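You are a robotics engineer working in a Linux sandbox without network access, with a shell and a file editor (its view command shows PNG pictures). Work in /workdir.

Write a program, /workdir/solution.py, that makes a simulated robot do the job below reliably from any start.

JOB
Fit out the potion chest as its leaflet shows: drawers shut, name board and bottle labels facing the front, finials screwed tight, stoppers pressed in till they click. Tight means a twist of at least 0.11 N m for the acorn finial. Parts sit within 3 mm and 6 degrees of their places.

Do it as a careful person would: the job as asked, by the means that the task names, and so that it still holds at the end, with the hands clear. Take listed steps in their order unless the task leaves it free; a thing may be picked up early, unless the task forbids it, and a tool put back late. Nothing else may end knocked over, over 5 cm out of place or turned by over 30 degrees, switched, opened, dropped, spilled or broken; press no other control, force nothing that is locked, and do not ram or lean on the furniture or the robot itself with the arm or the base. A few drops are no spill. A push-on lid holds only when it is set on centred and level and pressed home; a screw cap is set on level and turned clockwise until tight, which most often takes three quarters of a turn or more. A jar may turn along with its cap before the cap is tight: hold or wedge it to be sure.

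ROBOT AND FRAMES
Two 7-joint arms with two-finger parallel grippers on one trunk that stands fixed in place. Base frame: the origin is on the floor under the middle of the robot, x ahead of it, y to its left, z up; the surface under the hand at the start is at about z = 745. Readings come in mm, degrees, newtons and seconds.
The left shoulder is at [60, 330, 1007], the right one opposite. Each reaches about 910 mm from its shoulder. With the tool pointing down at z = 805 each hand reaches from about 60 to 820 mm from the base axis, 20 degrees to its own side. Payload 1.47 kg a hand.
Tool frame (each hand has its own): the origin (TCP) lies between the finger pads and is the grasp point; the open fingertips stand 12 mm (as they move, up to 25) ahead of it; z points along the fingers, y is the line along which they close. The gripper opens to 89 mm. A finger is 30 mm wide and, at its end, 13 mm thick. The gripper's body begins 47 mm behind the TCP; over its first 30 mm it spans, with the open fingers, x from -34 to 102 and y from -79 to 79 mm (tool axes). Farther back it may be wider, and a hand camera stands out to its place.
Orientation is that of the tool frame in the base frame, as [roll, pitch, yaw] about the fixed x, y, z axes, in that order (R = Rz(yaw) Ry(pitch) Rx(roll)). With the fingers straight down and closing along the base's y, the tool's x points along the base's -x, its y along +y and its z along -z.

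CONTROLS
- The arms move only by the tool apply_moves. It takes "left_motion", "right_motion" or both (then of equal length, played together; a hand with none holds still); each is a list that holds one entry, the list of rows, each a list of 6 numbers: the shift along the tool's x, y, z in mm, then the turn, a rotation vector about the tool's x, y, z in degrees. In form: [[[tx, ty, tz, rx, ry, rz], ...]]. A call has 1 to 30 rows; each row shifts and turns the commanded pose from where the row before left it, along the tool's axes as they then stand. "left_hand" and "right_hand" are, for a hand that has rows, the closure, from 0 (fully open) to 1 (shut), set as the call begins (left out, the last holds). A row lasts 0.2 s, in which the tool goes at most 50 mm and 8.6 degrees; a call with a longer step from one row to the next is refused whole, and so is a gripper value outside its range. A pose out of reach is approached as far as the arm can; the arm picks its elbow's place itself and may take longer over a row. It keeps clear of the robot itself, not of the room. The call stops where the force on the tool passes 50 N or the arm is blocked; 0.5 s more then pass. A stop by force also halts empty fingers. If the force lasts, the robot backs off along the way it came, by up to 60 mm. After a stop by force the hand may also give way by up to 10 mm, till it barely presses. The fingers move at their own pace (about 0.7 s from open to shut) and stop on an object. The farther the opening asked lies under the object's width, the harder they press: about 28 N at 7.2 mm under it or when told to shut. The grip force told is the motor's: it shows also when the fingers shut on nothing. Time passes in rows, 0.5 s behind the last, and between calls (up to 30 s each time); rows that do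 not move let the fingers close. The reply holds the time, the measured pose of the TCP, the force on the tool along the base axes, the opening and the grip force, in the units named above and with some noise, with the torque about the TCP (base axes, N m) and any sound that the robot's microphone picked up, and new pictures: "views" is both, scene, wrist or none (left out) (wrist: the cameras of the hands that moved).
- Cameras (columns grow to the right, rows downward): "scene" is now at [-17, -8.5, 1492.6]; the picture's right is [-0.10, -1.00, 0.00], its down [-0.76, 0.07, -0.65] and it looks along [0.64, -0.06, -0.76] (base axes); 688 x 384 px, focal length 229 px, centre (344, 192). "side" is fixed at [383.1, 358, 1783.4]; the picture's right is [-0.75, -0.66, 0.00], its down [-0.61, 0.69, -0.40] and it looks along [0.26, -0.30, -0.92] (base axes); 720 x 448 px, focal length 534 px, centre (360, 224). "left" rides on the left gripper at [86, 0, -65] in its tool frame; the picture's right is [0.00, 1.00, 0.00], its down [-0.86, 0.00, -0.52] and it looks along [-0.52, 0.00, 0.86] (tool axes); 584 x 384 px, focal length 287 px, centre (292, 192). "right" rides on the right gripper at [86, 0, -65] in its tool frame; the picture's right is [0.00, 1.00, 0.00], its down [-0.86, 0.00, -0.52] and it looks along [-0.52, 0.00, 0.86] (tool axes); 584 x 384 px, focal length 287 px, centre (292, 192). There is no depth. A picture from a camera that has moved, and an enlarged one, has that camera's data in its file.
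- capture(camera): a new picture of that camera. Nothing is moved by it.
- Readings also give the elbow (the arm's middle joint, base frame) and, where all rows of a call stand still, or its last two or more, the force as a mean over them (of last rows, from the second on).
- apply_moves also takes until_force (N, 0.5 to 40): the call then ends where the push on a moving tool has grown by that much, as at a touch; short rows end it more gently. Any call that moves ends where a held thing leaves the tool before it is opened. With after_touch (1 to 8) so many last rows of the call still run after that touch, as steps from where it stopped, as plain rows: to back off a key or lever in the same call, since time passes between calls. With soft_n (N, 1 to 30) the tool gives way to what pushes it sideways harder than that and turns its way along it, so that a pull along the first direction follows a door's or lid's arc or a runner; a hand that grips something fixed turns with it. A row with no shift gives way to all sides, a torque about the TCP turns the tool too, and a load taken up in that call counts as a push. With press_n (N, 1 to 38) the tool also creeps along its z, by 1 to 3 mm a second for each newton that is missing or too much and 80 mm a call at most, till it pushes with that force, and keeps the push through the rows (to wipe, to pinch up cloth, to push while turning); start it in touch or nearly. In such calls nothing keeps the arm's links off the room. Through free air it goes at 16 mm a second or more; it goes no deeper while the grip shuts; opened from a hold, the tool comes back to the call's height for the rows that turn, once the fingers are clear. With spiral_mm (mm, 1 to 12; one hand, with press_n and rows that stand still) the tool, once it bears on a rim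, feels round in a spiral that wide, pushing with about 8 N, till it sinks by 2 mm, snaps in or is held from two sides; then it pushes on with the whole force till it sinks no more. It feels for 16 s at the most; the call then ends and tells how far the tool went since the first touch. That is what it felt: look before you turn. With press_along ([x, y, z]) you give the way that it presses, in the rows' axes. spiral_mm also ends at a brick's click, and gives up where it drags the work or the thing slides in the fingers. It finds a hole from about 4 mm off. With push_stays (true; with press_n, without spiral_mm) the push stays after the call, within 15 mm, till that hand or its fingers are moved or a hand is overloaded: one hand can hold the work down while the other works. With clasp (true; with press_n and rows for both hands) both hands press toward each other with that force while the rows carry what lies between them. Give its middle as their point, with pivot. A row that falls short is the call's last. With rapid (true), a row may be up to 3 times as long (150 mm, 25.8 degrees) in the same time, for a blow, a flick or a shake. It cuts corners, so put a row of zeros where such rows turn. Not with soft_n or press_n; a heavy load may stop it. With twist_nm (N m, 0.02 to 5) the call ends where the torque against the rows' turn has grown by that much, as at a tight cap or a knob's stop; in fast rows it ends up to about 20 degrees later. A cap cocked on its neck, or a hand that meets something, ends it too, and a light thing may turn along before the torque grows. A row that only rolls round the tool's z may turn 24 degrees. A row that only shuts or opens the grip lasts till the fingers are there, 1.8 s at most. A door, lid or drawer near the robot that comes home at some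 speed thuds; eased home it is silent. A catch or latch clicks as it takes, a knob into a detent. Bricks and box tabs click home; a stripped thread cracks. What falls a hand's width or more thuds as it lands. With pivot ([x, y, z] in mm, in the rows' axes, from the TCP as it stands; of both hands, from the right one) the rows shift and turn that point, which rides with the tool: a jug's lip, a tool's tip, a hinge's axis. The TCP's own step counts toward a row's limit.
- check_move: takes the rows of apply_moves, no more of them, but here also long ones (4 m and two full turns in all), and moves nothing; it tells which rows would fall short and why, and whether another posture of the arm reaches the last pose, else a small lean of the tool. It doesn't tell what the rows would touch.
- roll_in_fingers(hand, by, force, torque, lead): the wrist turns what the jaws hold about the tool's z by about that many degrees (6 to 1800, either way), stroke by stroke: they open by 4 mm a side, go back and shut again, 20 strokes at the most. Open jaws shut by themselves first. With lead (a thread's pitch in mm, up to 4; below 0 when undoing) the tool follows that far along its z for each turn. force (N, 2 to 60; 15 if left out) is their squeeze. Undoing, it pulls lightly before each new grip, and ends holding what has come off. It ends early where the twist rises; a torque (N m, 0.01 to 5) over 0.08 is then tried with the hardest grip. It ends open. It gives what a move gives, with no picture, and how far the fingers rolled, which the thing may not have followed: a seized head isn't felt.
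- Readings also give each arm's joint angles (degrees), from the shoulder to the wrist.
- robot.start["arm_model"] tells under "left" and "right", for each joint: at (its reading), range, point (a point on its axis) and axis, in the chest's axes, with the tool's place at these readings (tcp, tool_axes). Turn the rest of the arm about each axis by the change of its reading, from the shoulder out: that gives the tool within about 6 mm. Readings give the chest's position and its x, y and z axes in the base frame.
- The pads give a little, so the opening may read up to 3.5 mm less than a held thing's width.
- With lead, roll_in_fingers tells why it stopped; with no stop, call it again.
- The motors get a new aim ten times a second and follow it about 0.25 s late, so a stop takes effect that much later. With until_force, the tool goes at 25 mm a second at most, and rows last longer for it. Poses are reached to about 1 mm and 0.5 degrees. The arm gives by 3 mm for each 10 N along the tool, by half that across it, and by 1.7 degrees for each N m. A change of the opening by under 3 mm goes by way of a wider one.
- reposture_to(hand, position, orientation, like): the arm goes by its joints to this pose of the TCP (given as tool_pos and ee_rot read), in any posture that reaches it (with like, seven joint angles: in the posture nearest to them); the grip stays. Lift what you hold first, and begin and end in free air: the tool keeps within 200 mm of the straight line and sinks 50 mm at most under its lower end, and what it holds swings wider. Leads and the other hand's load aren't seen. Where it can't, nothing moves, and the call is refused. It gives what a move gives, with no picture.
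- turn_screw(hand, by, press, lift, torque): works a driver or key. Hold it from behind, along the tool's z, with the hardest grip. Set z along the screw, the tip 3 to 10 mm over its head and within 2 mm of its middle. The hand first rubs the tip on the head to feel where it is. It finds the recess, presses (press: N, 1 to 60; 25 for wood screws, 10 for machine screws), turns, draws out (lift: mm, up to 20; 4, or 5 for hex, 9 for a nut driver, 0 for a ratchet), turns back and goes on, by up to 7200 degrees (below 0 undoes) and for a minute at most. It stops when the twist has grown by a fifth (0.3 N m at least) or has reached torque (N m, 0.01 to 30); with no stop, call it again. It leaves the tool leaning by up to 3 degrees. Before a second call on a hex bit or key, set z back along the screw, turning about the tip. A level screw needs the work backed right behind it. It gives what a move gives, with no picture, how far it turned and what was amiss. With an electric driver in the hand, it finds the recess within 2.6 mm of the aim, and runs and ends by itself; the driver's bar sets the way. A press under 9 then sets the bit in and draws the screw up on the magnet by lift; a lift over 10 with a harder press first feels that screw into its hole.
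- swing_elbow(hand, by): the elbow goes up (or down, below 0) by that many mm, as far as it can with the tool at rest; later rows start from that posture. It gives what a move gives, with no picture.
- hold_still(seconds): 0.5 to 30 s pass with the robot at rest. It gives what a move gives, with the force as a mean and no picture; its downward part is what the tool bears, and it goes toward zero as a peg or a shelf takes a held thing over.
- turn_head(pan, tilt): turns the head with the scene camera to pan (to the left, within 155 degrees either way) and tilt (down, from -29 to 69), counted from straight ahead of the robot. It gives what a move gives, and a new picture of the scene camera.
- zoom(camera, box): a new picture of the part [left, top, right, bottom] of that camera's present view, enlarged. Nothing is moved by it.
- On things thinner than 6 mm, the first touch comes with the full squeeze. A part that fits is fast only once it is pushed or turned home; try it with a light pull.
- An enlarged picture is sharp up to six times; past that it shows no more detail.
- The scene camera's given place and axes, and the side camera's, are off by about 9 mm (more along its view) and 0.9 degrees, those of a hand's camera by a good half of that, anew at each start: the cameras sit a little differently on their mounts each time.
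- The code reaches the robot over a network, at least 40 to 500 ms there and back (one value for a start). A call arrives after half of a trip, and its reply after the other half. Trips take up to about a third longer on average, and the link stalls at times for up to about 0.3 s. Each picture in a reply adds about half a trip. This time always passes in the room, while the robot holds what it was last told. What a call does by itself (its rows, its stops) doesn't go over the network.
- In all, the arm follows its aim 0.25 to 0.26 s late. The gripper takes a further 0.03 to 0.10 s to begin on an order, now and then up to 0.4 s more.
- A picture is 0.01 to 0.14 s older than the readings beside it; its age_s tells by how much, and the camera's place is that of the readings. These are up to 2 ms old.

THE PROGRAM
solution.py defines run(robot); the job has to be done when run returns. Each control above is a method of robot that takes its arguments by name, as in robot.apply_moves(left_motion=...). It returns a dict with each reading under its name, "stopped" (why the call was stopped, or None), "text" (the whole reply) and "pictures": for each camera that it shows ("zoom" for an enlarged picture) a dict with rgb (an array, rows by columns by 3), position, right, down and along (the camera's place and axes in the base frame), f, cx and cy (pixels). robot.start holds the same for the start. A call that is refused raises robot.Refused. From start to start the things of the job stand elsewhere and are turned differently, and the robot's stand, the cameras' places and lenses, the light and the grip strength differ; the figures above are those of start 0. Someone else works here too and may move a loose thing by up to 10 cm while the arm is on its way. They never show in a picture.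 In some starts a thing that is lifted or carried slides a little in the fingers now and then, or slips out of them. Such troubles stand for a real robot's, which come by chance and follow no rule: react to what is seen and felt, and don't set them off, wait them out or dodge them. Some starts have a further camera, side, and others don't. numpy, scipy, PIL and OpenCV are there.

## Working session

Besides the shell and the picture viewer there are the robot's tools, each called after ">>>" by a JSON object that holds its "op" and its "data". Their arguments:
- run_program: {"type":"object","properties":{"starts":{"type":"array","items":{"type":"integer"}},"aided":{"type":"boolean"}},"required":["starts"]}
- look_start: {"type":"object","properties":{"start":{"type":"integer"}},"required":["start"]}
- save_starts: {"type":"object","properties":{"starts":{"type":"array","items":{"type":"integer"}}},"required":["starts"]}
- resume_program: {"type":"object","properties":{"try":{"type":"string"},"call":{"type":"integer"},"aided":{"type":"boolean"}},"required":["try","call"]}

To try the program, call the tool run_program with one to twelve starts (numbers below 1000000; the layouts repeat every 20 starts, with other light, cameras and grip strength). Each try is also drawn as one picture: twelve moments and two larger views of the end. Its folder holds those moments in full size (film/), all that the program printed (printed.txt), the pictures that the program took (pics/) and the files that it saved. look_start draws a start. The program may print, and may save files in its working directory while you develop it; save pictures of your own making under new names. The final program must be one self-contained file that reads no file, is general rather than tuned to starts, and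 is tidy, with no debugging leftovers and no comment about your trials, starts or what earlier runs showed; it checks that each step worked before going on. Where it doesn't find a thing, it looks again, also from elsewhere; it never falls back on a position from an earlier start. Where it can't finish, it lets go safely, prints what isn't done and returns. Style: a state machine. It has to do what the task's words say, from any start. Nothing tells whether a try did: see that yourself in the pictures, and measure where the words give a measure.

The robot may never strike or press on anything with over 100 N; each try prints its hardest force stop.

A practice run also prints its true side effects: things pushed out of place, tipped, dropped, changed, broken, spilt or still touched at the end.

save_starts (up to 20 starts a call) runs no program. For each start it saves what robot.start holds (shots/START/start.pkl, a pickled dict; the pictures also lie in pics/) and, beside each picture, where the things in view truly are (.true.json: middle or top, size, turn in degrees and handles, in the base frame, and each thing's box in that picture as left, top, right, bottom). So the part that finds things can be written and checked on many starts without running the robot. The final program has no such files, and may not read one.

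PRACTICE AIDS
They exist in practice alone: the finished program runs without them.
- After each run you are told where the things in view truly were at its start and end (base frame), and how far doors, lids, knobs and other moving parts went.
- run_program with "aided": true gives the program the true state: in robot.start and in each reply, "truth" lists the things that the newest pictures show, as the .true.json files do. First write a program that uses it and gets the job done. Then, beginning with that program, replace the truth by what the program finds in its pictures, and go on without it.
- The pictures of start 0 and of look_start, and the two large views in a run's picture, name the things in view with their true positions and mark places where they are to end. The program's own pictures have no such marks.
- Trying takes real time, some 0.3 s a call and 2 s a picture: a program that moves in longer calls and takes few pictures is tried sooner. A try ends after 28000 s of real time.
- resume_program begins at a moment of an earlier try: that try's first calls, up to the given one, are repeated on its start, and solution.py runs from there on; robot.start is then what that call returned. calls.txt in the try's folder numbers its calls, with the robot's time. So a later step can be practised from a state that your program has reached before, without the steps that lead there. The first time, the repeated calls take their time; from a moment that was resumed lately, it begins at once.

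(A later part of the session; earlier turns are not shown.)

```bash
cd /workdir; cat src/e_hand.py src/f_parts.py
```

```text
# ---------------------------------------------------------------------- arms

FULL_OPENING = 88.9
FULL_STRETCH, WRIST_LIMIT, LEAN_BACK_LIMIT = 638, 166, -60
WRIST_BACK, WRIST_OFFSET, ARM_RADIUS = 247, 76, 60
SWINGS = (0, 35, -35, 65, -65)


class Trouble(Exception):
    """A step did not go as planned."""


def pointing_down(place, yaw, lean=0.0):
    """A tool pose with the camera towards yaw; a lean tips the gripper's body towards the camera's side."""
    return upright(place, yaw) @ pose(turn=(0, lean, 0)) @ pose(turn=(180, 0, 0))


class Hand:
    """One arm with its gripper and camera, and the part that it holds."""

    def __init__(self, robot, side):
        self.robot, self.side, self.sign = robot, side, 1 if side == "right" else -1
        self.eye, self.load, self.hold, self.held_width = Eye(), None, None, 0.0
        self.sounds = ""
        self.read(robot.start)
        self.camera = inverse(self.tool) @ camera_of(robot.start["pictures"][side])
        self.view(robot.start)

        model = robot.start["arm_model"][side]
        trunk = framed(robot.start["chest position"], robot.start["chest axes"])
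        self.rest, self.rest_joints = trunk @ framed(model["tcp"], model["tool_axes"]), np.array(model["at"])
        self.limits = np.array(model["range"]).T
        self.points, self.axes = apply(trunk, model["point"]), unit(model["axis"] @ trunk[:3, :3].T)
        self.shoulder = self.points[0]
        self.twists = np.zeros((7, 4, 4))
        self.twists[:, :3, :3] = np.cross(np.eye(3), self.axes[:, None])
        self.twists[:, :3, 3] = np.cross(self.points, self.axes)

    def chain(self, joints):
        """The tool's pose at these joint angles, and a point on and the direction of each joint's axis."""
        angles = np.radians(joints - self.rest_joints)[:, None, None]
        links = np.eye(4) + np.sin(angles) * self.twists + (1 - np.cos(angles)) * self.twists @ self.twists
        for index in range(1, 7):
            links[index] = links[index - 1] @ links[index]
        points, axes = (np.einsum("nij,nj->ni", links[:, :3, :3], rows) for rows in (self.points, self.axes))
        return links[6] @ self.rest, points + links[:, :3, 3], axes

    def forearm(self, joints):
        """Points along the middle of the wrist and of the forearm."""
        tool, points, _ = self.chain(joints)
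        return np.vstack([np.linspace(apply(tool, (0, 0, -WRIST_BACK)), points[5], 3), np.linspace(points[5], points[3], 9)])

    def bearing(self, point):
        return np.degrees(np.arctan2(point[1] - self.shoulder[1], point[0] - self.shoulder[0]))

    def solve(self, tool, swing):
        """The joint angles that reach a pose with the third joint at swing, or None."""
        joints = np.array([self.sign * self.bearing(tool[:3, 3]) - swing / 2, 15, swing, 100, 0, 65, 0])
        joints[6] = self.sign * rotation_of(inverse(self.chain(joints)[0]) @ tool)[2]
        free = [0, 1, 3, 4, 5, 6]
        for _ in range(18):
            now, points, axes = self.chain(joints)
            error = np.concatenate(difference(now, tool))
            if np.abs(error).max() < 0.2:
                joints[6] = wrap(joints[6])
                return joints
            slopes = np.c_[np.radians(np.cross(axes, now[:3, 3] - points)), axes][free]
            step = np.linalg.solve(slopes @ slopes.T + 0.002 * np.eye(6), slopes @ error)
            joints[free] += step * min(1, 20 / np.abs(step).max())
        return None

    def stretch(self, tool):
        """About how far from the shoulder the wrist is when the tool has this pose."""
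        flange = apply(tool, (0, 0, -WRIST_BACK)) - self.shoulder
        along = flange @ tool[:3, 2]
        return np.hypot(along, length(flange - along * tool[:3, 2]) - WRIST_OFFSET)

    def at_ease(self, tool):
        """Whether a pose is in reach with some to spare, and without swinging the elbow out."""
        wrist = wrap(self.bearing(tool[:3, 3]) - yaw_of(tool))
        return abs(wrist) < WRIST_LIMIT - 4 and 260 < self.stretch(tool) < FULL_STRETCH - 8

    def posture(self, tool):
        """Easy joint angles for a pose, with the elbow high and swung outwards no more than needed, or None."""
        if self.stretch(tool) > FULL_STRETCH:
            return None
        for swing in SWINGS:
            joints = self.solve(tool, swing)
            if joints is None or abs(joints[6]) > WRIST_LIMIT or joints[1] < LEAN_BACK_LIMIT or swing * joints[1] < 0:
                continue
            within = ((joints > self.limits[0] + 5) & (joints < self.limits[1] - 5)).all()
            if within and self.chain(joints)[1][3, 2] > self.shoulder[2] + 40:
                return joints
        return None

    def read(self, reply, aim=None):
        """Takes over a reply's readings; aim is the pose that the tool was sent to."""
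        side = self.side
        self.reply, self.stopped = reply, reply.get("stopped") or ""
        turn = Rotation.from_euler("xyz", reply[f"{side}_ee_rot"], degrees=True)
        self.tool = pose(reply[f"{side}_tool_pos"], turn.as_rotvec(degrees=True))
        self.joints, self.opening = np.array(reply[f"{side}_joint angles"]), reply[f"{side}_grip_width"]
        self.sounds += "".join(line for line in reply["text"].splitlines() if "heard" in line)
        self.aim = self.tool if aim is None or self.stopped else aim
        if self.load:
            self.load.where = self.tool @ self.hold
            if self.opening < 0.6 * self.held_width or "held" in self.stopped:
                self.load.seen = False
                name, self.load = self.load.name, None
                raise Trouble(f"the {name} slipped out of the fingers")

    def view(self, reply):
        fingers = Body(finger_shape(round(self.opening)), self.tool)
        return View(reply["pictures"][self.side], self.tool @ self.camera, self.eye, [fingers])

    def look(self):
        """A picture that is taken at rest, together with the readings."""
        self.follow([self.aim], views="wrist")
        return self.view(self.reply)

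    def reposture(self, tool, joints):
        """Takes the arm to a pose by its joints; where the robot declines that, along the same way in guarded steps."""
        angles = Rotation.from_matrix(tool[:3, :3]).as_euler("xyz", degrees=True)
        try:
            self.read(self.robot.reposture_to(hand=self.side, position=tool[:3, 3].tolist(), orientation=angles.tolist(),
                                              like=joints.tolist()), tool)
        except self.robot.Refused:
            stops = [self.aim] + [self.chain(step)[0] for step in np.linspace(self.joints, joints, 12)[1:-1]] + [tool]
            self.follow([step for leg in zip(stops, stops[1:]) for step in between(*leg, 15, 5)], until_force=10)
        if length(self.tool[:3, 3] - tool[:3, 3]) > 8:
            raise Trouble(f"the {self.side} arm was stopped on its way")

    def follow(self, poses, opening=None, wait=0, **options):
        """Moves the tool through the poses; gives False where it was stopped short."""
        steps = [inverse(first) @ last for first, last in zip([self.aim] + poses, poses)]
        rows = [[*change[:3, 3].tolist(), *rotation_of(change).tolist()] for change in steps] + [[0] * 6] * wait
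        if opening is not None:
            options[f"{self.side}_hand"] = float(np.clip(1 - opening / FULL_OPENING, 0, 1))
        for first in range(0, len(rows), 30):
            self.read(self.robot.apply_moves(**{f"{self.side}_motion": [rows[first:first + 30]]}, **options),
                      poses[-1])
            if self.stopped:
                return False
        return True

    def move(self, goal, step=15.0, **options):
        return self.follow(between(self.aim, goal, step, 4), **options)

    def shift(self, offset, **options):
        return self.move(nudged(self.aim, offset), **options)

    def settle(self, goal, tolerance, way=UP):
        """Brings the tool to the goal, across a way, more exactly than one move does, by its readings."""
        shift, turn = difference(self.tool, goal)
        for attempt in range(12):
            if length(shift - 0.8 * (shift @ way) * way) < tolerance + 0.04 * attempt and length(turn) < 0.6 + 0.06 * attempt:
                return
            share = 1.0 if length(shift) > 2 else 0.6
            self.move(nudged(self.aim, share * shift, share * turn), step=5)
            shift, turn = difference(self.tool, goal)
        if length(shift) > 3:
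            raise Trouble(f"the {self.side} hand does not get to its place")

    def open(self, opening):
        self.load = None
        self.move(self.aim, opening=opening, wait=3)

    def shut(self):
        self.move(self.aim, opening=0, wait=4)

    def take(self, body):
        self.load, self.hold, self.held_width = body, inverse(self.tool) @ body.where, self.opening

    def regard(self, where):
        """Notes where the part in hand is seen to be."""
        self.load.where, self.hold = where, inverse(self.tool) @ where

    @property
    def grasp(self):
        return Grasp(inverse(self.hold), self.held_width)

    def roll(self, angle, **options):
        self.load = None
        self.read(self.robot.roll_in_fingers(hand=self.side, by=angle, **options))


def head_view(robot, point, half_width):
    """An enlarged view, by the head's camera, of what lies round a point."""
    x, y, z = point - robot.start["pictures"]["scene"]["position"]
    pan, tilt = np.degrees([np.arctan2(y, x), np.arctan2(-z, np.hypot(x, y))]).tolist()
    picture = robot.turn_head(pan=pan, tilt=tilt)["pictures"]["scene"]
    whole = View(picture, camera_of(picture), Eye(), [])
    middle, half = whole.project(point), half_width * whole.scale(point) * whole.size / whole.size[0]
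    picture = robot.zoom(camera="scene", box=np.r_[middle - half, middle + half].round().tolist())["pictures"]["zoom"]
    return View(picture, camera_of(picture), Eye(), [])


# --------------------------------------------------------------------- parts

class Kind(Enum):
    CHEST = auto()
    DRAWER = auto()
    NAME_BOARD = auto()
    FINIAL = auto()
    BOTTLE = auto()
    STOPPER = auto()


@dataclass(eq=False)
class Grasp:
    """A way to hold a part: the tool's pose in the part's axes, and the width between the pads."""
    tool: np.ndarray
    width: float

    @property
    def sideways(self):
        return tilt_of(self.tool) < 140


@dataclass(eq=False, kw_only=True)
class Part(Body):
    """A loose thing and its part in the job."""
    name: str
    kind: Kind
    grasps: list                    # the best first
    period: int = 360               # its outline, without label or knob, repeats after this turn
    seat: np.ndarray = None         # its place, in the chest's axes
    way: tuple = (0, 0, 1)          # the direction from the seat out of the chest
    entry: float = 0.0              # how far out along the way it first meets the chest
    short: float = 0.0              # how far out along the way the hand that brings it stops
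    waist: float = None             # the height at which it is pinched to stand it up again
    host: Body = None               # the part that it sits in
    seen: bool = False
    in_chest: np.ndarray = None     # its pose in the chest's axes, while the chest bears it
    done: bool = False
    tries: int = 0

    @property
    def round(self):
        return self.kind in (Kind.FINIAL, Kind.STOPPER)

    @property
    def fallen(self):
        return tilt_of(self.where) > 45

    @property
    def seated(self):
        """Whether it is all the way in, and straight; sideways its seat holds it."""
        off = apply(self.in_chest, self.shape.middle) - apply(self.seat, self.shape.middle)
        angle = tilt_of(self.in_chest) if self.round else length(rotation_of(self.in_chest))
        return abs(off @ self.way) < 2.7 and length(off) < 4 and angle < 4.5

    @property
    def seats(self):
        """The poses in which it may be seated; a stopper's keep the hand's camera in front of the name board."""
        return [spin for spin in self.spins(self.seat) if not self.host or abs(yaw_of(spin)) < 100]

    def spins(self, where):
        """The poses that cannot be told from this one."""
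        return [spun(where, angle) for angle in (range(0, 360, 30) if self.round and tilt_of(where) < 45 else [0])]

    def spin_towards(self, where):
        """Takes, of the poses with the same outline, the one nearest to this."""
        spins = (spun(self.where, angle) for angle in range(0, 360, self.period))
        self.where = min(spins, key=lambda spin: length(difference(spin, where)[1]))

    def rightings(self):
        """Grasps of the part on its side, from above, by which a hand that leans far over can stand it up."""
        down = unit(-self.where[2, :3] * (1, 1, 0))
        depth, width = (self.shape.corners @ down).max(), np.ptp(self.shape.corners @ np.cross(down, UP))
        yaw, grasps = np.degrees(np.arctan2(down[1], down[0])), []
        for lean in (80, 70, 90, 60) if self.round else (60, 50, 70, 90):
            bite = (depth - 1.5 - FINGER_HALF * np.cos(np.radians(lean))) / np.sin(np.radians(lean))
            for turn, side in ((0, -1), (180, 1)):
                grasps += pinches(self.waist * UP, width, min(bite, 10), [yaw + turn], [side * lean])
        return grasps

    def out(self, seat, distance):
        """The pose at a distance out from a seat, along the part's way."""
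        return seat @ pose(distance * np.array(self.way))

    def stops(self, seat):
        """Where the part waits with the chest in its hand's view, where it is lined up, and where its hand stops."""
        lookout = raised(self.out(seat, self.entry + 10), 85 if self.kind is Kind.DRAWER else 15)
        return [lookout, self.out(seat, self.entry + 4), self.out(seat, self.short)]


def pinches(point, width, bite, yaws, leans=(0,)):
    """Grasps of a point of a part, with the fingertips reaching past it by bite."""
    back = pose((0, 0, bite - fingertip_reach(width)))
    return [Grasp(pointing_down(point, yaw, lean) @ back, width) for lean in leans for yaw in yaws]


def chest_part():
    grasps = [grasp for lean in (0, 15, -15, 50, -50) for yaws, width in (((0, 180), 17.9), ((-90, 90), 21.0))
              for x in (POST_X, -POST_X) for grasp in pinches((x, POST_Y, 146 - abs(lean) / 3), width, 10, yaws, [lean])]
    return Part(chest_shape(), name="chest", kind=Kind.CHEST, grasps=grasps)


def kit_parts():
    """The parts in the order in which the leaflet fits them."""
    drawers = [Part(drawer_shape(colour), name=f"{colour} drawer", kind=Kind.DRAWER, period=180,
                    grasps=pinches((0, -30, 25), 55.7, 10.5, [-90]) + pinches((0, -29, 25), 55.7, 10.5, [90], [-15]),
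                    seat=pose((bay * BAY_PITCH, BAY_BACK - DRAWER_HALF[1], BAY_FLOOR + 0.4)),
                    way=(0, -1, 0), entry=BAY_BACK - BAY_FRONT, short=38)
               for bay, colour in enumerate(("pink", "cream", "blue"), -1)]
    name_board = Part(name_board_shape(), name="name board", kind=Kind.NAME_BOARD, period=180,
                      grasps=[grasp for lean in (0, 15, -15) for x, z in ((0, 43), (30, 41), (-30, 41), (50, 38), (-50, 38))
                              for grasp in pinches((x, 0, z), 4.9, 10, (0, 180), [lean])],
                      seat=pose((0, POST_Y, SLOT_FLOOR)), entry=POST_TOP - SLOT_FLOOR)
    finials = [Part(finial_shape(), name=f"{name} finial", kind=Kind.FINIAL, grasps=pinches((0, 0, 11), 25.5, 4.5, [-90]),
                    seat=pose((x, POST_Y, POST_TOP)), entry=STUD_TOP - POST_TOP, short=7, waist=17)
               for name, x in (("left", -STUD_X), ("right", STUD_X))]
    bottles = [Part(bottle_shape(colour), name=f"{colour} bottle", kind=Kind.BOTTLE, period=period,
                    grasps=pinches((0, 0, 66), 19.6, 10, (-90, -80, -100, -70, -110), (0, 12)),
                    seat=pose((x, SOCKET_Y, SOCKET_FLOOR)), entry=CHEST_TOP - SOCKET_FLOOR, waist=38)
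               for (colour, (_, _, x)), period in zip(BOTTLES.items(), (90, 15, 60, 180))]
    stoppers = [Part(stopper_shape(), name=f"{bottle.name}'s stopper", kind=Kind.STOPPER, host=bottle,
                     grasps=pinches((0, 0, 18), 21, 5, [-90]),
                     seat=raised(bottle.seat, BOTTLE_HEIGHT - PLUG_LENGTH), entry=PLUG_LENGTH, waist=18)
                for bottle in bottles]
    return drawers + [name_board] + finials + bottles + stoppers
```

```bash
cd /workdir; cat src/g_scene.py src/h_paths.py
```

```text
# --------------------------------------------------------------------- scene

TABLE_GUESS = 745.0
# Scores of a fit: enough for a thing that is expected there, for one that is sought, and to seek no further.
PRESENT, LIKELY, SURE = 0.4, 0.7, 1.1


def gap(frame, boxes, points, most=40.0):
    """The least distance from boxes, given in a frame, to any of the points."""
    local = frame[:3, :3].T @ (points - frame[:3, 3]).T
    low, high = boxes[:, ::2, None], boxes[:, 1::2, None]
    near = local[:, ((local > low.min(0) - most) & (local < high.max(0) + most)).all(0)]
    return np.sqrt((np.maximum(np.maximum(low - near, near - high), 0) ** 2).sum(1).min(initial=most ** 2))


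def lowest(frame, boxes):
    """The height of the lowest corner of boxes that are given in a frame."""
    heights = boxes.reshape(-1, 3, 2) * frame[2, :3, None]
    return frame[2, 3] + heights.min(2).sum(1).min()


def bounds(shape):
    return np.c_[shape.low, shape.high].reshape(1, 6)


class Scene:
    """What is known about the project board and the things on it."""

    def __init__(self):
        self.board = Body(board_shape(), pose((0, 0, TABLE_GUESS + BOARD_THICKNESS)))
        self.rack, self.stand, self.leaflet = fixture_shapes()
        self.chest, self.parts = chest_part(), kit_parts()

    @property
    def level(self):
        return self.board.where[2, 3]

    @property
    def disturbed(self):
        """Whether the work has begun, so that things may have fallen over or rolled away."""
        return any(part.tries for part in self.parts)

    def things(self, *but):
        """The loose things whose places are known."""
        return [part for part in [self.chest] + self.parts if part.seen and part not in but]

    def missing(self):
        return [part for part in [self.chest] + self.parts if not part.seen]

    def fittings(self):
        """The parts that the chest bears."""
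        return [part for part in self.parts if part.in_chest is not None]

    def around(self, part):
        """The bodies that may hide a part."""
        riders = self.fittings() if not self.chest.seen else []
        return self.things(part, *riders) + [Body(shape, self.board.where) for shape in (self.rack, self.stand)]

    def obstacles(self, *but):
        """Points on all that is in the way; a chest that has left its place may be anywhere near it."""
        clouds = [apply(self.board.where, shape.cloud) for shape in (self.rack, self.stand, self.leaflet)]
        clouds.append(apply(self.board.where, self.board.shape.edges[:, 0]))
        if not self.chest.seen and self.chest.where is not None:
            clouds.append(apply(self.chest.where, list(product(range(-210, 211, 15), range(-150, 151, 15), [STUD_TOP + 25]))))
        return np.vstack(clouds + [apply(part.where, part.shape.cloud) for part in self.things(*but)])

    def on_board(self, point, margin=0.0):
        return (np.abs(apply(inverse(self.board.where), point)[:2]) < BOARD_HALF + margin).all()

    def in_bounds(self, point):
        """Whether a part may be at a point: on the board, or on the table beside it but not under the leaflet."""
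        u, v, _ = apply(inverse(self.board.where), point)
        return (self.on_board(point, 160 if self.disturbed else 60) and v > -BOARD_HALF[1] - 50
                and not (u < self.leaflet.high[0] and v > self.leaflet.low[1]))

    def ground(self, point):
        return self.level - BOARD_THICKNESS * (not self.on_board(point, 10))

    def resting(self, part, where):
        """The nearest pose in which the part stands or lies on the board or the table, or a stopper in its rack."""
        ground = self.ground(apply(where, part.shape.middle))
        if tilt_of(where) > 45:
            back = lying(where[:3, 3], np.degrees(np.arctan2(-where[0, 2], where[1, 2])))
            where = spun(back, part.period * round(yaw_of(inverse(back) @ where) / part.period))
        else:
            where = upright(where[:3, 3], yaw_of(where))
            if part.kind is Kind.STOPPER and gap(self.board.where, bounds(self.rack), where[None, :3, 3]) < 8:
                ground += RACK_FLOOR
        return raised(where, ground - apply(where, part.shape.corners)[:, 2].min())

    def place(self, part, where):
        """Notes where a thing is; what the chest bears goes along with the chest."""
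        part.where, part.seen = where, True
        if part.in_chest is not None:
            part.in_chest = inverse(self.chest.where) @ where
        if part is self.chest:
            for fitting in self.fittings():
                fitting.where = where @ fitting.in_chest

    def set_level(self, level):
        rise = level - self.level
        for body in [self.board] + self.things():
            body.where = raised(body.where, rise)

    def find_board(self, views):
        """Fits the project board, with its front towards the robot, to the views."""
        shape, best = self.board.shape, (0.3, 0, None)
        for view in views:
            for _, point in patches(shape, view, self.level, ()):
                guess = pose(point)
                for reach in (200, 100, 50):
                    poses = [upright(guess[:3, 3], yaw) for yaw in range(-150, -29, 4)]
                    result = judge(shape, poses, views, (), reach)
                    guess = result[2]
                best = best_of([best, result])
        if best[2] is None:
            return False
        board = Body(shape, raised(best[2], self.level - best[2][2, 3]))
        for reach in (40, 15):
            share = refine([board], views, reach=reach)[0]
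        self.board = board if share > 0.1 else self.board
        return share > 0.1

    def fit(self, part, where, views, reach, slack=RESTING, axes=np.eye(4), turns=True):
        """From a rough pose of a part: how well the pose that is fitted to the views agrees with them, and that pose."""
        body, others = Body(part.shape, where), self.around(part)
        views = [view for view in views if view.takes_in(part.shape, where)]
        if not views:
            return 0.0, where
        refine([body], views, others, slack, axes, reach, passes=3)
        angles = range(0, 360, part.period) if turns else [0]
        agreement, _, body.where = judge(part.shape, [spun(body.where, angle) for angle in angles], views, others, 0)
        return agreement + refine([body], views, others, slack, axes, reach=2.5, passes=3)[0], body.where

    def fit_either(self, part, view, firm, loose, axes, turns=False):
        """Fits a part from two starts, each a pose and a slack; the loose one counts only where it is clearly better."""
        firm, loose = (self.fit(part, where, [view], reach, slack, axes, turns)
                       for (where, slack), reach in ((firm, 4), (loose, 7)))
        apart = np.abs(apply(loose[1], part.shape.corners) - apply(firm[1], part.shape.corners)).max()
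        return loose if apart > 2.5 and loose[0] > firm[0] + 0.1 else firm

    def find(self, part, views):
        """Seeks a part in the views, standing or fallen over; gives the best score and its pose."""
        yaws = [0] if part.round else range(0, 360 if part.kind is Kind.NAME_BOARD else part.period, 12)
        best = self.seek(part, views, upright, yaws)
        if best[0] < SURE and self.disturbed and part.waist:
            fallen = self.seek(part, views, lying, range(0, 360, 15))
            best = fallen if fallen[0] > best[0] + 0.1 else best
        return best

    def seek(self, part, views, attitude, yaws):
        """Seeks a part in one attitude, anywhere on or beside the board."""
        others, shape = self.around(part), part.shape
        height = apply(self.resting(part, attitude(self.board.middle)), shape.middle)[2]
        leads = [(abs(np.log(size / 1.2)) - np.log(view.scale(point)), point, view) for view in views
                 for size, point in patches(shape, view, height, others) if self.in_bounds(point)]
        best, tried = (0.0, None), []
        for _, point, view in sorted(leads, key=lambda lead: lead[0]):
            if best[0] > SURE or len(tried) == 8:
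                break
            if sum(length(point - earlier) < 0.7 * shape.radius for earlier in tried) > 1:
                continue
            tried.append(point)
            for reach in (0.8, 0.2):
                poses = [self.resting(part, attitude(point, yaw) @ pose(-shape.middle)) for yaw in yaws]
                agreement, _, where = judge(shape, poses, [view], others, reach * shape.radius)
                point = apply(where, shape.middle)
            if agreement > 0.15 and all(length(point - other.middle) > 15 for other in self.things(part)):
                best = best_of([best, self.fit(part, where, views, 2 + shape.radius / 8)])
        return best

    def in_sight(self, part, view):
        """How well a part's colours agree with a view where it is believed to be, and the share of it in sight."""
        return judge(part.shape, [part.where], [view], self.around(part), 6)[:2]

    def bare(self, point, view):
        """Whether a view shows no edges of anything unknown on the board round a point."""
        pixels = view.project(point + np.array(list(product(range(-36, 37, 3), range(-36, 37, 3), [0]))))
        in_sight = view.shows(pixels) & np.isinf(view.hidden_behind(view.rays(pixels), self.around(None)))
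        columns, rows = np.clip(pixels, 0, view.size - 1).astype(int).T
        shades = np.where(in_sight[:, None], np.log(view.image[rows, columns] + 5), np.nan).reshape(25, 25, 3)
        return sum((np.abs(np.diff(shades, axis=axis)).max(2) > 0.25).sum() for axis in (0, 1)) < 25

    def update(self, part, views, turns=True, least=LIKELY):
        """Corrects the pose of a thing that lies on the board, or seeks it anew; gives whether it is in the views."""
        best = self.fit(part, self.resting(part, part.where), views, 5, turns=turns) if part.seen else (0.0, None)
        if best[0] < SURE:
            part.seen = False
            best = best_of([best, self.find(part, views)])
        if best[0] > least:
            self.place(part, self.resting(part, best[1]))
        return part.seen

    def calibrate(self, eye, views):
        """Finds how a camera sits on its hand from views of the things from all sides."""
        for reach in (18, 6, 2):
            things = [part for part in self.things() if part.kind is not Kind.STOPPER]
            refine(things, views, reach=reach, eye=eye, passes=5 if reach > 10 else 3)
            if reach == 6:
                for board_reach in (20, 6):
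                    refine([self.board], views, self.things(), reach=board_reach)
                for part in [self.chest] + self.parts:
                    if not part.seen or max(self.in_sight(part, view)[1] for view in views) > 0.8:
                        self.update(part, views)


# --------------------------------------------------------------------- paths

CLUTTER_HEIGHT = 70


def clearance(scene, tool, opening, points, load=None, hold=None):
    """The room that the gripper, and what it holds, has to the points and to the board."""
    pieces = [(tool, gripper_boxes(opening))] + ([(tool @ hold, bounds(load.shape))] if load else [])
    return min(min(gap(frame, boxes, points), lowest(frame, boxes) - scene.ground(frame[:3, 3])) for frame, boxes in pieces)


def arm_room(scene, hand, joints, points):
    """The room that the wrist and the forearm have to the points, and to what else may lie on the table."""
    middles = hand.forearm(joints)
    near = points[points[:, 2] > middles[:, 2].min() - ARM_RADIUS - 40]
    return cdist(middles, near).min(initial=middles[:, 2].min() - scene.level - CLUTTER_HEIGHT) - ARM_RADIUS


def lifted(hand, tool, height):
    """The pose raised to a height and drawn in towards the shoulder as far as the arm needs, with its posture."""
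    tool = raised(tool, max(height - tool[2, 3], 0))
    inwards = unit((hand.shoulder - tool[:3, 3]) * (1, 1, 0))
    for distance in range(0, 120, 15):
        drawn = nudged(tool, distance * inwards)
        joints = hand.posture(drawn)
        if joints is not None:
            return drawn, joints
    return None


def travel(scene, hand, goal):
    """Takes the hand to a pose in free air, by the lowest way on which it clears everything."""
    final = hand.posture(goal)
    if final is None:
        raise Trouble(f"the {hand.side} hand cannot reach its place")
    points = scene.obstacles(hand.load)

    def room(joints):
        """The room that the arm has in a posture, and the tool's place seen from above."""
        tool = hand.chain(joints)[0]
        return min(clearance(scene, tool, hand.opening, points, hand.load, hand.hold),
                   arm_room(scene, hand, joints, points)), tool[:2, 3]

    def clear(first, last, margin):
        """Whether a leg keeps the margin, or above a tight end as much room as that end has."""
        count = int(np.abs((last - first) * (6, 6, 4, 4, 3, 3, 1)).max() / 8) + 2
        return all(there >= min(margin, *(least - 3 + 0.1 * length(place - end) for least, end in ends))
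                   for there, place in map(room, np.linspace(first, last, count)[1:-1]))

    def stairs(tool, height):
        heights = np.linspace(tool[2, 3], height, max(int((height - tool[2, 3] + 95) / 100), 0) + 1)
        return [lifted(hand, tool, step) for step in heights[1:]]

    ends = [room(hand.joints), room(final)]
    for margin, height in product((15, 5), np.arange(min(hand.tool[2, 3], goal[2, 3]), scene.level + 420, 20)):
        stops = stairs(hand.tool, height) + stairs(goal, height)[::-1] + [(goal, final)]
        if any(stop is None for stop in stops):
            continue
        postures = [hand.joints] + [joints for _, joints in stops]
        if all(clear(first, last, margin) for first, last in zip(postures, postures[1:])):
            for tool, joints in stops:
                if abs(joints[0] - hand.joints[0]) > 55:
                    halfway = (joints + hand.joints) / 2
                    hand.reposture(hand.chain(halfway)[0], halfway)
                hand.reposture(tool, joints)
            return
    raise Trouble(f"there is no clear way for the {hand.side} hand")


def swaying(sway):
    """Poses of the name board that sink past the posts' tops while each of its ends sways to a beat of its own."""
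    beats = np.arange(1, 61)
    width = sway * np.interp(beats, (0, 35, 54, 60), (0.2, 1, 1, 0))
    along, left, right = 0.6 * width * np.sin(0.45 * beats), width * np.sin(0.7 * beats), width * np.sin(0.95 * beats)
    return [upright((x, (first + last) / 2, 1.5 - 0.15 * beat), np.degrees((last - first) / (2 * POST_X)))
            for beat, x, first, last in zip(beats, along, left, right)]


def parking(hand):
    """Where an idle hand waits, beside its own shoulder."""
    return pointing_down(hand.shoulder + (270, -160 * hand.sign, 90), 100 * hand.sign)


def vantage(scene, hand, point, wrist, lean, distance):
    """A pose, clear of everything, from which the hand's camera looks at a point; wrist is its last joint's angle."""
    points = scene.obstacles(hand.load)
    turn = pointing_down((0, 0, 0), hand.bearing(point) - hand.sign * wrist, lean)
    for farther in range(0, 200, 25):
        tool = pose(point - apply(turn @ hand.camera, (0, 0, distance + farther))) @ turn
        if hand.posture(tool) is not None and clearance(scene, tool, hand.opening, points) > 35:
            return tool
    return None
```

```bash
cd /workdir; cat src/i_plans.py
```

```text
# --------------------------------------------------------------------- plans

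HOVER = 78.0
DRAG_COST = 2.0
SPARE_OPENING = 8.0


@dataclass
class Plan:
    """Which hand takes a thing and by which grasp, and where it brings it."""
    hand: Hand
    grasp: Grasp
    start: np.ndarray
    seat: np.ndarray = None         # in the chest's axes
    spot: np.ndarray = None         # instead of the seat, a pose on the board


def effort(scene, hand, stops, opening, points):
    """What it costs a hand to go straight from each tool pose to the next; infinite where it cannot."""
    wrists, room = [], np.inf
    for tool in stops[::-1]:
        room = min(room, clearance(scene, tool, opening, points))
        joints = hand.posture(tool) if room >= 1 else None
        if joints is None:
            return np.inf
        wrists.append(joints[6])
        room = min(room, arm_room(scene, hand, joints, points))
    passed = [tool for first, last in zip(stops, stops[1:]) for tool in between(first, last, 15, 5)[:-1]]
    room = min([room] + [clearance(scene, tool, opening, points) for tool in passed])
    if room < 1 or np.ptp(wrists) > 60:
        return np.inf
    return max(12 - room, 0) / 8 + (np.abs(wrists).max() / 200) ** 4 + max(hand.stretch(stops[0]) - 560, 0) / 150


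def taking(scene, hand, grasp, where, points):
    """The effort of taking a thing from a pose, or of setting it down there."""
    tool = where @ grasp.tool
    return effort(scene, hand, [raised(tool, HOVER), tool], grasp.width + SPARE_OPENING, points)


def seating(scene, hand, grasp, part, seat, points):
    """The effort of bringing a part to its seat."""
    stops = [stop @ grasp.tool for stop in part.stops(scene.chest.where @ seat)]
    return effort(scene, hand, stops, grasp.width + SPARE_OPENING, points)


def easiest(poses, cost):
    """The lowest cost among the poses, and its pose."""
    return min(((cost(where), where) for where in poses), key=lambda entry: entry[0])


def ways_to_take(scene, hands, part, points):
    """Each way to take a thing, the easiest first: its cost, the hand, the grasp and the thing's pose."""
    grasps = part.rightings() if part.fallen else part.grasps
    ways = [(rank / 20 + taking(scene, hand, grasp, start, points), hand, grasp, start)
            for hand, (rank, grasp), start in product(hands, enumerate(grasps), part.spins(part.where))]
    return sorted((way for way in ways if way[0] < np.inf), key=lambda way: way[0])


def free_spots(scene, near, room, *but):
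    """Points on the board with this much room all round, the nearest first."""
    points = scene.obstacles(*but)[::3, :2]
    grid = apply(scene.board.where, [(u, v, 0) for u, v in product(range(-260, 261, 20), range(-120, 121, 20))])
    return [spot for spot in sorted(grid, key=lambda spot: length(spot[:2] - near[:2]))
            if np.linalg.norm(points - spot[:2], axis=1).min() > room]


def plan_relay(scene, part, starters, finishers, rest, near):
    """A plan to put a part, as it rests at a pose, on a free spot near a point, where one of the finishers can take it."""
    points, middle = scene.obstacles(part), apply(rest, part.shape.middle)
    rest = pose(-np.r_[middle[:2], scene.ground(middle)]) @ rest
    radius = np.linalg.norm(apply(rest, part.shape.corners)[:, :2], axis=1).max()

    def can(hand, grasp, where):
        return hand.at_ease(raised(where @ grasp.tool, HOVER)) and taking(scene, hand, grasp, where, points) < 2.5

    for point, yaw in product(free_spots(scene, near, radius + 30, part)[:120:2], range(0, 360, 30)):
        spot = upright(point, yaw) @ rest
        if any(can(hand, grasp, spin) for hand, grasp in finishers for spin in part.spins(spot)):
            for _, hand, grasp, where in starters[:12]:
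                if can(hand, grasp, spot):
                    return Plan(hand, grasp, where, spot=spot)
    return None


def plan_part(scene, hands, part):
    """The easiest way to bring a part to its seat, or else to a spot from which it can be brought there."""
    points = scene.obstacles(part)
    holder = next((hand for hand in hands if hand.load is part), None)
    starters = [(0.0, holder, holder.grasp, part.where)] if holder else ways_to_take(scene, hands, part, points)

    @lru_cache(maxsize=None)
    def seat_by(hand, grasp):
        if grasp.sideways and not part.round:
            return np.inf, None
        return easiest(part.seats, lambda seat: seating(scene, hand, grasp, part, seat, points))

    def stands(grasp):
        """Whether the gripper stays clear of the board as it stands the part up."""
        return lowest(grasp.tool, gripper_boxes(grasp.width)) > 1

    direct = [(first + second, Plan(hand, grasp, where, seat=seat)) for first, hand, grasp, where in starters
              for second, seat in [seat_by(hand, grasp)] if second < np.inf]
    if direct or not starters:
        return min(direct, key=lambda entry: entry[0], default=(0, None))[1]

    standers = [starter for starter in starters if stands(starter[2])]
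    finishers = [(hand, grasp) for grasp in part.grasps for hand in hands if seat_by(hand, grasp)[0] < np.inf][:4]
    plan = standers and plan_relay(scene, part, standers, finishers, upright(scene.board.middle), scene.chest.middle)
    if plan or not part.fallen:
        return plan or None
    finishers = [(hand, grasp) for grasp in part.rightings() for hand in hands
                 if (seat_by(hand, grasp)[0] < np.inf if part.round else stands(grasp))][:4]
    return plan_relay(scene, part, starters, finishers, scene.resting(part, part.where), part.middle)


def plan_aside(scene, hands, part):
    """The nearest loose thing that can be moved out of a part's way, and the plan for that."""
    loose = [other for other in scene.things(part, scene.chest, *scene.fittings()) if other.kind is not Kind.NAME_BOARD]
    for other in sorted(loose, key=lambda other: length(other.middle - part.middle)):
        if length(other.middle - part.middle) < 130:
            starters = ways_to_take(scene, hands, other, scene.obstacles(other))
            away = part.middle + 220 * unit(scene.board.middle - part.middle)
            plan = plan_relay(scene, other, starters, [starter[1:3] for starter in starters[:2]],
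                              scene.resting(other, other.where), away)
            if plan:
                return other, plan
    return part, None


def plan_push(scene, hands, part):
    """The easiest way to push a drawer home by its knob, with the shut fingers."""
    seat, points = scene.chest.where @ part.seat, scene.obstacles(part)
    knob = (0, -DRAWER_HALF[1] - KNOB_LENGTH - 15, KNOB_HEIGHT)
    start = part.out(seat, part.short + 12)
    ways = [(rank + effort(scene, hand, [stop @ push.tool for stop in (raised(start, HOVER), start, seat)], 0, points),
             Plan(hand, push, start, seat=part.seat))
            for rank, hand in enumerate(hands) for push in pinches(knob, 0, 7, [-90]) + pinches(knob, 0, 7, [90], [-15])]
    cost, plan = min(ways, key=lambda way: way[0])
    if cost == np.inf:
        raise Trouble(f"there is no room to shut the {part.name}")
    return plan


def handovers(part, hands, where, ways):
    """The cost of a part changing hands with the chest at a pose; infinite where its seat is out of reach."""
    seats = [where @ seat for seat in part.seats[::3]]

    def brings(hand, grasp):
        return any(all(hand.at_ease(stop @ grasp.tool) for stop in part.stops(seat)) for seat in seats)

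    if any(brings(hand, grasp) for hand, grasp in {(hand, grasp) for _, hand, grasp, _ in ways}):
        return 0.0
    if any(brings(hand, grasp) for grasp, hand in product(part.grasps, hands)):
        return 4.0 if part.kind in (Kind.NAME_BOARD, Kind.STOPPER) else 1.0
    return np.inf


def chest_cost(hands, where, takers):
    """The cost of fitting out the chest at a pose; once the drawers are in, it may be dragged again."""
    costs = {part: handovers(part, hands, where, ways) for part, ways in takers.items()}
    drawers = [cost for part, cost in costs.items() if part.kind is Kind.DRAWER]
    others = sum(cost for part, cost in costs.items() if part.kind is not Kind.DRAWER)
    return sum(drawers) + min(others, DRAG_COST) if drawers else others


def chest_has_room(scene, where, points):
    """Whether the chest at a pose stands free, with room before it to bring in the drawers."""
    drawers = [part for part in scene.parts if part.kind is Kind.DRAWER and not part.done]
    return gap(where, bounds(scene.chest.shape), points) > 8 and all(
        gap(part.out(where @ part.seat, part.entry + 6), bounds(part.shape), points) > 3 for part in drawers)


def leaves_room(scene, where, takers):
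    """Whether the chest, fitted out at a pose, lets the hands get at the parts that lie about."""
    points = apply(where, np.vstack([scene.chest.shape.cloud] + [apply(part.seat, part.shape.corners) for part in scene.parts]))
    return all(any(taking(scene, hand, grasp, start, points) < cost + 0.8 for cost, hand, grasp, start in ways)
               for ways in takers.values() if ways)


def drag_path(scene, goal):
    return [scene.chest.where] + between(scene.chest.where, goal, 6, 3)


def plan_drag(scene, hands, goal, points):
    """The hand and grasp that drag the chest farthest towards a pose, or None where its way is not clear."""
    path, outline = drag_path(scene, goal)[::-1][::3][::-1], bounds(scene.chest.shape)
    least = min(8, gap(scene.chest.where, outline, points) - 1)
    if any(gap(where, outline, points) < least for where in path):
        return None
    fitted = np.vstack([points] + [apply(part.where, part.shape.cloud) for part in scene.fittings()])
    options = []
    for cost, hand, grasp, _ in ways_to_take(scene, hands, scene.chest, fitted):
        reached, wrist = 0, None
        for where in path:
            joints = hand.posture(where @ grasp.tool)
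            if joints is None or abs(joints[6] - (wrist or joints[6])) > 40 or taking(scene, hand, grasp, where, points) > 3:
                break
            reached, wrist = reached + 1, joints[6]
        if reached > 0.3 * len(path):
            options.append((cost - reached, Plan(hand, grasp, scene.chest.where, spot=path[reached - 1])))
    return min(options, key=lambda entry: entry[0])[1] if options else None


def plan_chest(scene, hands, must=False):
    """A plan to drag the chest to where it is easier to fit out, or None where it had better stay."""
    chest, riders = scene.chest, scene.fittings()
    points = scene.obstacles(chest, *riders)
    loose = [part for part in scene.parts if part.seen and part not in riders]
    takers = {part: ways_to_take(scene, hands, part, scene.obstacles(chest, *riders, *loose[:index + 1]))
              for index, part in enumerate(loose)}
    fit_to_stay = not must and chest_has_room(scene, chest.where, points) and leaves_room(scene, chest.where, takers)
    staying = chest_cost(hands, chest.where, takers) if fit_to_stay else np.inf
    if staying <= DRAG_COST:
        return None
    options = []
    for u, v, yaw in product(range(-100, 221, 20), range(-50, 111, 20), (0, 15, -15, 30, -30)):
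        where = scene.board.where @ upright((u, v, 0), yaw)
        if chest_has_room(scene, where, points):
            shift, turn = difference(chest.where, where)
            toil = DRAG_COST + length(shift) / 300 + length(turn) / 200 + abs(yaw) / 100
            options.append((toil + chest_cost(hands, where, takers), where))
    plans = (plan_drag(scene, hands, where, points) for cost, where in sorted(options, key=lambda entry: entry[0])
             if cost < staying and leaves_room(scene, where, takers))
    return next((plan for plan in plans if plan), None)


def make_room(scene, hands, part):
    """For a part that cannot be fitted as things stand: what to move, the chest or a neighbour, and the plan for that."""
    free_of_chest = ways_to_take(scene, hands, part, scene.obstacles(part, scene.chest, *scene.fittings()))
    drag = free_of_chest and plan_chest(scene, hands, must=True)
    return (scene.chest, drag) if drag else plan_aside(scene, hands, part)


def plan_rest(scene, hand):
    """A plan to stand what a hand holds on the nearest free spot."""
    part, grasp = hand.load, hand.grasp
    points = scene.obstacles(part)
    for point in free_spots(scene, part.middle, length(part.shape.high[:2]) + 20, part):
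        cost, spot = easiest([upright(point, yaw) for yaw in range(0, 360, 30)],
                             lambda spot: taking(scene, hand, grasp, spot, points))
        if cost < 2:
            return Plan(hand, grasp, part.where, spot=spot)
    raise Trouble(f"there is no room to set the {part.name} down")
```

```bash
cd /workdir; sed -n 1,290p src/j_job.py
```

```text
# ----------------------------------------------------------------------- job

# For the first pictures: the tool's places, for the left hand, in the base frame.
OVERVIEWS = ((320, 180, 1140), (430, 230, 1140), (240, 160, 1180))
# For a camera's calibration: the last joint's angle, the lean and the distance of each picture.
TOUR = ((-150, 25, 230), (-150, -10, 320), (-75, 0, 210), (0, 0, 260), (75, 20, 230), (150, 0, 210))
# For a search: points in the project board's axes.
SEARCH_POINTS = ((0, 0), (-170, 0), (170, 0), (-170, 110), (170, 110), (-200, -100), (200, -100))
# Where a part that meets a rim is tried next, across its way.
PROBES = [np.zeros(2), *oval(1.3, 1.3, 6), *oval(2.6, 2.6, 8)]

# How far a fit may shift and turn a thing: in the tool's axes, in the chest's and in the base frame.
IN_HAND, SLIDING = (2, 0.7, 0.03, 0.1, 0.3, 0.3), (5, 0.7, 5, 0.3, 8, 3)
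EDGE_ON, FACE_ON = (0.03, 0.7, 0.03, 0.1, 0.03, 0.3), (6, 0.03, 6, 0.03, 8, 0.03)
IN_SEAT, IN_SOCKET, ASKEW = (0.6, 0.6, 0.6, 0.5, 0.5, 5), (2, 2, 0.3, 1, 1, 5), (5, 5, 5, 3, 3, 8)
AS_SEEN, FROM_AFAR = (20, 20, 1, 0.3, 0.3, 20), (15, 15, 15, 1, 1, 1)
TOUCH = 3.0
FINIAL_TORQUE, FINIAL_PITCH = 0.17, 1.25
MOST_TRIES, MOST_TROUBLES = 8, 40


class State(Enum):
    SURVEY = auto()
    CALIBRATE = auto()
    SEARCH = auto()
    CHOOSE = auto()
    APPROACH = auto()
    GRASP = auto()
    DRAG = auto()
    LIFT = auto()
    SET_DOWN = auto()
    ALIGN = auto()
    INSERT = auto()
    SLOT = auto()
    SHUT = auto()
    SCREW = auto()
    PRESS = auto()
    CHECK = auto()
    INSPECT = auto()
    RECOVER = auto()
    GIVE_UP = auto()
    FINISH = auto()
    END = auto()


class Job:
    """The state machine: each state is the method of its name, which gives the next state."""

    def __init__(self, robot):
        self.robot, self.scene = robot, Scene()
        self.hands = [Hand(robot, side) for side in ("left", "right")]
        self.hand, self.part, self.plan = self.hands[0], None, None
        self.surveyed, self.calibrated, self.troubles = False, [], 0
        self.onlooker = None    # the hand that last measured the chest from its front

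    def run(self, state=State.SURVEY):
        while state is not State.END:
            try:
                state = getattr(self, state.name.lower())()
            except (Trouble, self.robot.Refused) as trouble:
                print(f"{state.name.lower()}: {trouble}")
                self.troubles += 1
                state = {State.GIVE_UP: State.FINISH, State.FINISH: State.END}.get(
                    state, State.RECOVER if self.troubles < MOST_TROUBLES else State.GIVE_UP)

    # Helpers

    def other(self, hand):
        return self.hands[hand is self.hands[0]]

    def park(self, hand):
        if length(hand.tool[:3, 3] - parking(hand)[:3, 3]) > 20:
            self.hand = hand
            travel(self.scene, hand, parking(hand))

    def use(self, hand):
        """Makes a hand the working one, with the other out of its way."""
        self.park(self.other(hand))
        self.hand = hand

    def look_at(self, point, heading, distance):
        """A view of a point by the working hand, as nearly along a heading as its wrist allows, or None."""
        hand = self.hand
        wrists = sorted(range(-160, 161, 20),
                        key=lambda wrist: abs(wrap(hand.bearing(point) - hand.sign * wrist + 180 - heading)))
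        for wrist, lean in product(wrists, (15, 0)):
            tool = vantage(self.scene, hand, point, wrist, lean, distance)
            if tool is not None:
                travel(self.scene, hand, tool)
                return hand.look()
        return None

    def front_view(self, point, distance):
        """A view of a point of the chest from its front, which also corrects the chest's pose."""
        self.hand.open(FULL_OPENING)
        view = self.look_at(point, yaw_of(self.scene.chest.where) + 90, distance)
        if view is None:
            raise Trouble("the chest cannot be brought into view")
        self.sight_chest(view)
        self.onlooker = self.hand
        return view

    def touch_board(self):
        """The project board's height, felt with the fingertips at a bare spot."""
        scene, hand = self.scene, self.hand
        hand.shut()
        doubts = 0
        for spot in free_spots(scene, hand.shoulder + (400, 200 * hand.sign, 0), 60)[::3]:
            tool = pointing_down(spot + (fingertip_reach(0) + 20) * UP, hand.bearing(spot) + 90 * hand.sign)
            if effort(scene, hand, [raised(tool, HOVER), tool], 0, scene.obstacles()) < 0.5:
                travel(scene, hand, raised(tool, HOVER))
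                if doubts < 6 and not scene.bare(spot, hand.look()):
                    doubts += 1
                    continue
                felt = hand.move(tool, step=5, until_force=TOUCH) and not hand.shift(-45 * UP, step=2, until_force=TOUCH)
                hand.shift(-0.7 * felt * UP)
                level = hand.tool[2, 3] - fingertip_reach(0)
                hand.move(raised(tool, HOVER))
                if felt:
                    hand.open(FULL_OPENING)
                    return level
        raise Trouble("the project board was not felt")

    def sight_chest(self, view):
        """Corrects the chest's pose from a view."""
        scene, chest = self.scene, self.scene.chest
        score, where = best_of(scene.fit(chest, scene.resting(chest, chest.where), [view], reach, AS_SEEN, turns=False)
                               for reach in (3, 10))
        if score < PRESENT:
            chest.seen = False
            raise Trouble("the chest is not where it was")
        scene.place(chest, where)

    def sight_load(self, view):
        """Corrects, from its own camera's view, how the working hand holds its part."""
        hand, part = self.hand, self.part
        if part.kind is Kind.NAME_BOARD:
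            hand.regard(self.scene.fit(part, part.where, [view], 3, EDGE_ON, hand.tool, turns=False)[1])
            return
        slack = np.add(IN_HAND, (0, 0, 0, 0, 0, 5 * (part.kind is Kind.BOTTLE and not hand.grasp.sideways)))
        score, where = self.scene.fit_either(part, view, (part.where, slack), (part.where, SLIDING), hand.tool)
        if score < PRESENT:
            raise Trouble(f"the {part.name} does not sit in the fingers as it did")
        hand.regard(where)

    def sight_name_board(self):
        """Corrects how the name board hangs over the chest from the head, as its hand's camera sees only its edge."""
        scene, hand, part, chest = self.scene, self.hand, self.part, self.scene.chest
        view = head_view(self.robot, apply(chest.where, (0, 0, 130)), 260)
        seen = judge(chest.shape, [chest.where], [view], (), 50)[2]
        for reach in (12, 4):
            view.nominal = chest.where @ inverse(seen) @ view.nominal
            score, seen = scene.fit(chest, chest.where, [view], reach, FROM_AFAR, turns=False)
        view.nominal = chest.where @ inverse(seen) @ view.nominal
        pitches = [hand.tool @ pose(turn=(0, pitch, 0)) @ hand.hold for pitch in range(-20, 21, 4)]
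        guess = judge(part.shape, pitches, [view], scene.around(part), 0)[2]
        own_score, where = scene.fit(part, guess, [view], 10, FACE_ON, hand.tool, turns=False)
        if score > PRESENT and own_score > LIKELY:
            hand.regard(where)

    def sight_others(self, view):
        """Notes which of the things on the board have left their places."""
        scene = self.scene
        for other in scene.things(self.part, *scene.fittings()):
            agreement, share = scene.in_sight(other, view)
            if share > 0.7 and agreement < 0:
                scene.update(other, [view])

    def seat(self):
        """The pose that the part in hand is to take."""
        seat, host = self.scene.chest.where @ self.plan.seat, self.part.host
        if host:
            seat[:2, 3] = apply(host.where, BOTTLE_HEIGHT * UP)[:2]
        return seat

    def tool_for(self, where):
        """The tool's pose that puts the part in hand at a pose."""
        return where @ inverse(self.hand.hold)

    def outside(self):
        """How far out from its seat, along its way, the part is."""
        return (inverse(self.seat()) @ self.part.where)[:3, 3] @ self.part.way

    def let_go(self, rise):
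        hand = self.hand
        hand.open(hand.opening + SPARE_OPENING + 2)
        hand.shift(rise * UP)

    def sight_fitting(self, part, view, slack=None, turns=False):
        """Corrects the pose of a part that the chest bears; gives whether the view shows it there."""
        chest = self.scene.chest.where
        slack = slack or np.add(IN_SEAT, np.r_[2 * np.abs(part.way), 0, 0, 0])
        score, where = self.scene.fit_either(part, view, (chest @ part.seat, slack), (part.where, ASKEW), chest, turns)
        if score > PRESENT:
            self.scene.place(part, where)
        return score > PRESENT

    # States

    def survey(self):
        """Finds the project board and the things on it, roughly, and feels its height."""
        scene = self.scene
        for x, y, z in OVERVIEWS:
            views = []
            for hand in self.hands:
                tool = pointing_down((x, -y * hand.sign, z), 180)
                hand.reposture(tool, hand.posture(tool))
                views.append(hand.look())
            if scene.find_board(views):
                for view, part in product(views[::-1], [scene.chest] + scene.parts):
                    if not part.seen:
                        scene.update(part, [view])
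            if scene.chest.seen and len(scene.missing()) < 6:
                break
        else:
            print("the chest and its parts were not found")
            return State.GIVE_UP
        levels = []
        for hand in self.hands:
            self.use(hand)
            levels.append(self.touch_board())
        scene.set_level(np.mean(levels) if np.ptp(levels) < 1.5 else min(levels))
        self.surveyed = True
        return State.CALIBRATE

    def calibrate(self):
        """Learns how the next hand's camera sits on its mount."""
        scene = self.scene
        self.use(next(hand for hand in self.hands[::-1] if hand not in self.calibrated))
        point = apply(scene.board.where, (70 * self.hand.sign - 60, 0, 25))
        tools = [vantage(scene, self.hand, point, *stand) for stand in TOUR]
        views = []
        for tool in tools:
            if tool is not None:
                travel(scene, self.hand, tool)
                views.append(self.hand.look())
        scene.calibrate(self.hand.eye, views)
        self.calibrated.append(self.hand)
        return State.CHOOSE

    def search(self):
        """Looks for the things whose places are not known, from one side after the other."""
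        scene = self.scene
        last = [part.middle for part in scene.missing() if part.where is not None][:1]
        points = last + [apply(scene.board.where, (u, v, 25)) for u, v in SEARCH_POINTS]
        for heading, point in product((0, 180, 90, -90), points):
            if not self.hand.load:
                self.use(min(self.hands, key=lambda hand: length(hand.shoulder - point) - 100 * (hand is self.hand)))
                self.hand.open(FULL_OPENING)
            view = self.look_at(point, heading, 300)
            for part in scene.missing() if view else []:
                scene.update(part, [view], least=LIKELY if heading else SURE)
            if not scene.missing():
                return State.CHOOSE
        print("not found:", ", ".join(part.name for part in scene.missing()))
        return State.GIVE_UP

    def choose(self):
        """Picks the leaflet's next part, or the chest where that has to be moved first, and plans for it."""
        scene = self.scene
        waiting = [part for part in scene.parts if not part.done]
        if len(self.calibrated) < 2:
            return State.CALIBRATE if self.surveyed else State.SURVEY
        if scene.missing():
            return State.SEARCH
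        if not waiting:
            return State.INSPECT
        step = [part for part in waiting if part.kind is waiting[0].kind]
        if self.hand.load:
            self.part.tries += 1
            again = self.part.tries % 3 > 0 and plan_part(scene, [self.hand], self.part)
            self.plan = again or plan_rest(scene, self.hand)
            return State.SET_DOWN if self.plan.seat is None else State.ALIGN
        ajar = [part for part in step if part.kind is Kind.DRAWER and part.in_chest is not None]
        if ajar:
            self.part, self.plan = ajar[0], plan_push(scene, self.hands, ajar[0])
        else:
            drag = plan_chest(scene, self.hands) if step[0].kind in (Kind.DRAWER, Kind.NAME_BOARD) else None
            plans = chain([(scene.chest, drag)], ((part, plan_part(scene, self.hands, part)) for part in step))
            self.part, self.plan = next((entry for entry in plans if entry[1]), None) or make_room(scene, self.hands, step[0])
        self.part.tries += 1
        if not self.plan or self.part.tries > MOST_TRIES:
            print(f"there is no way to fit the {step[0].name}")
            return State.GIVE_UP
        return State.SHUT if ajar else State.APPROACH

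    def approach(self):
        """Brings the open hand over the thing, and makes sure that it is still there."""
```

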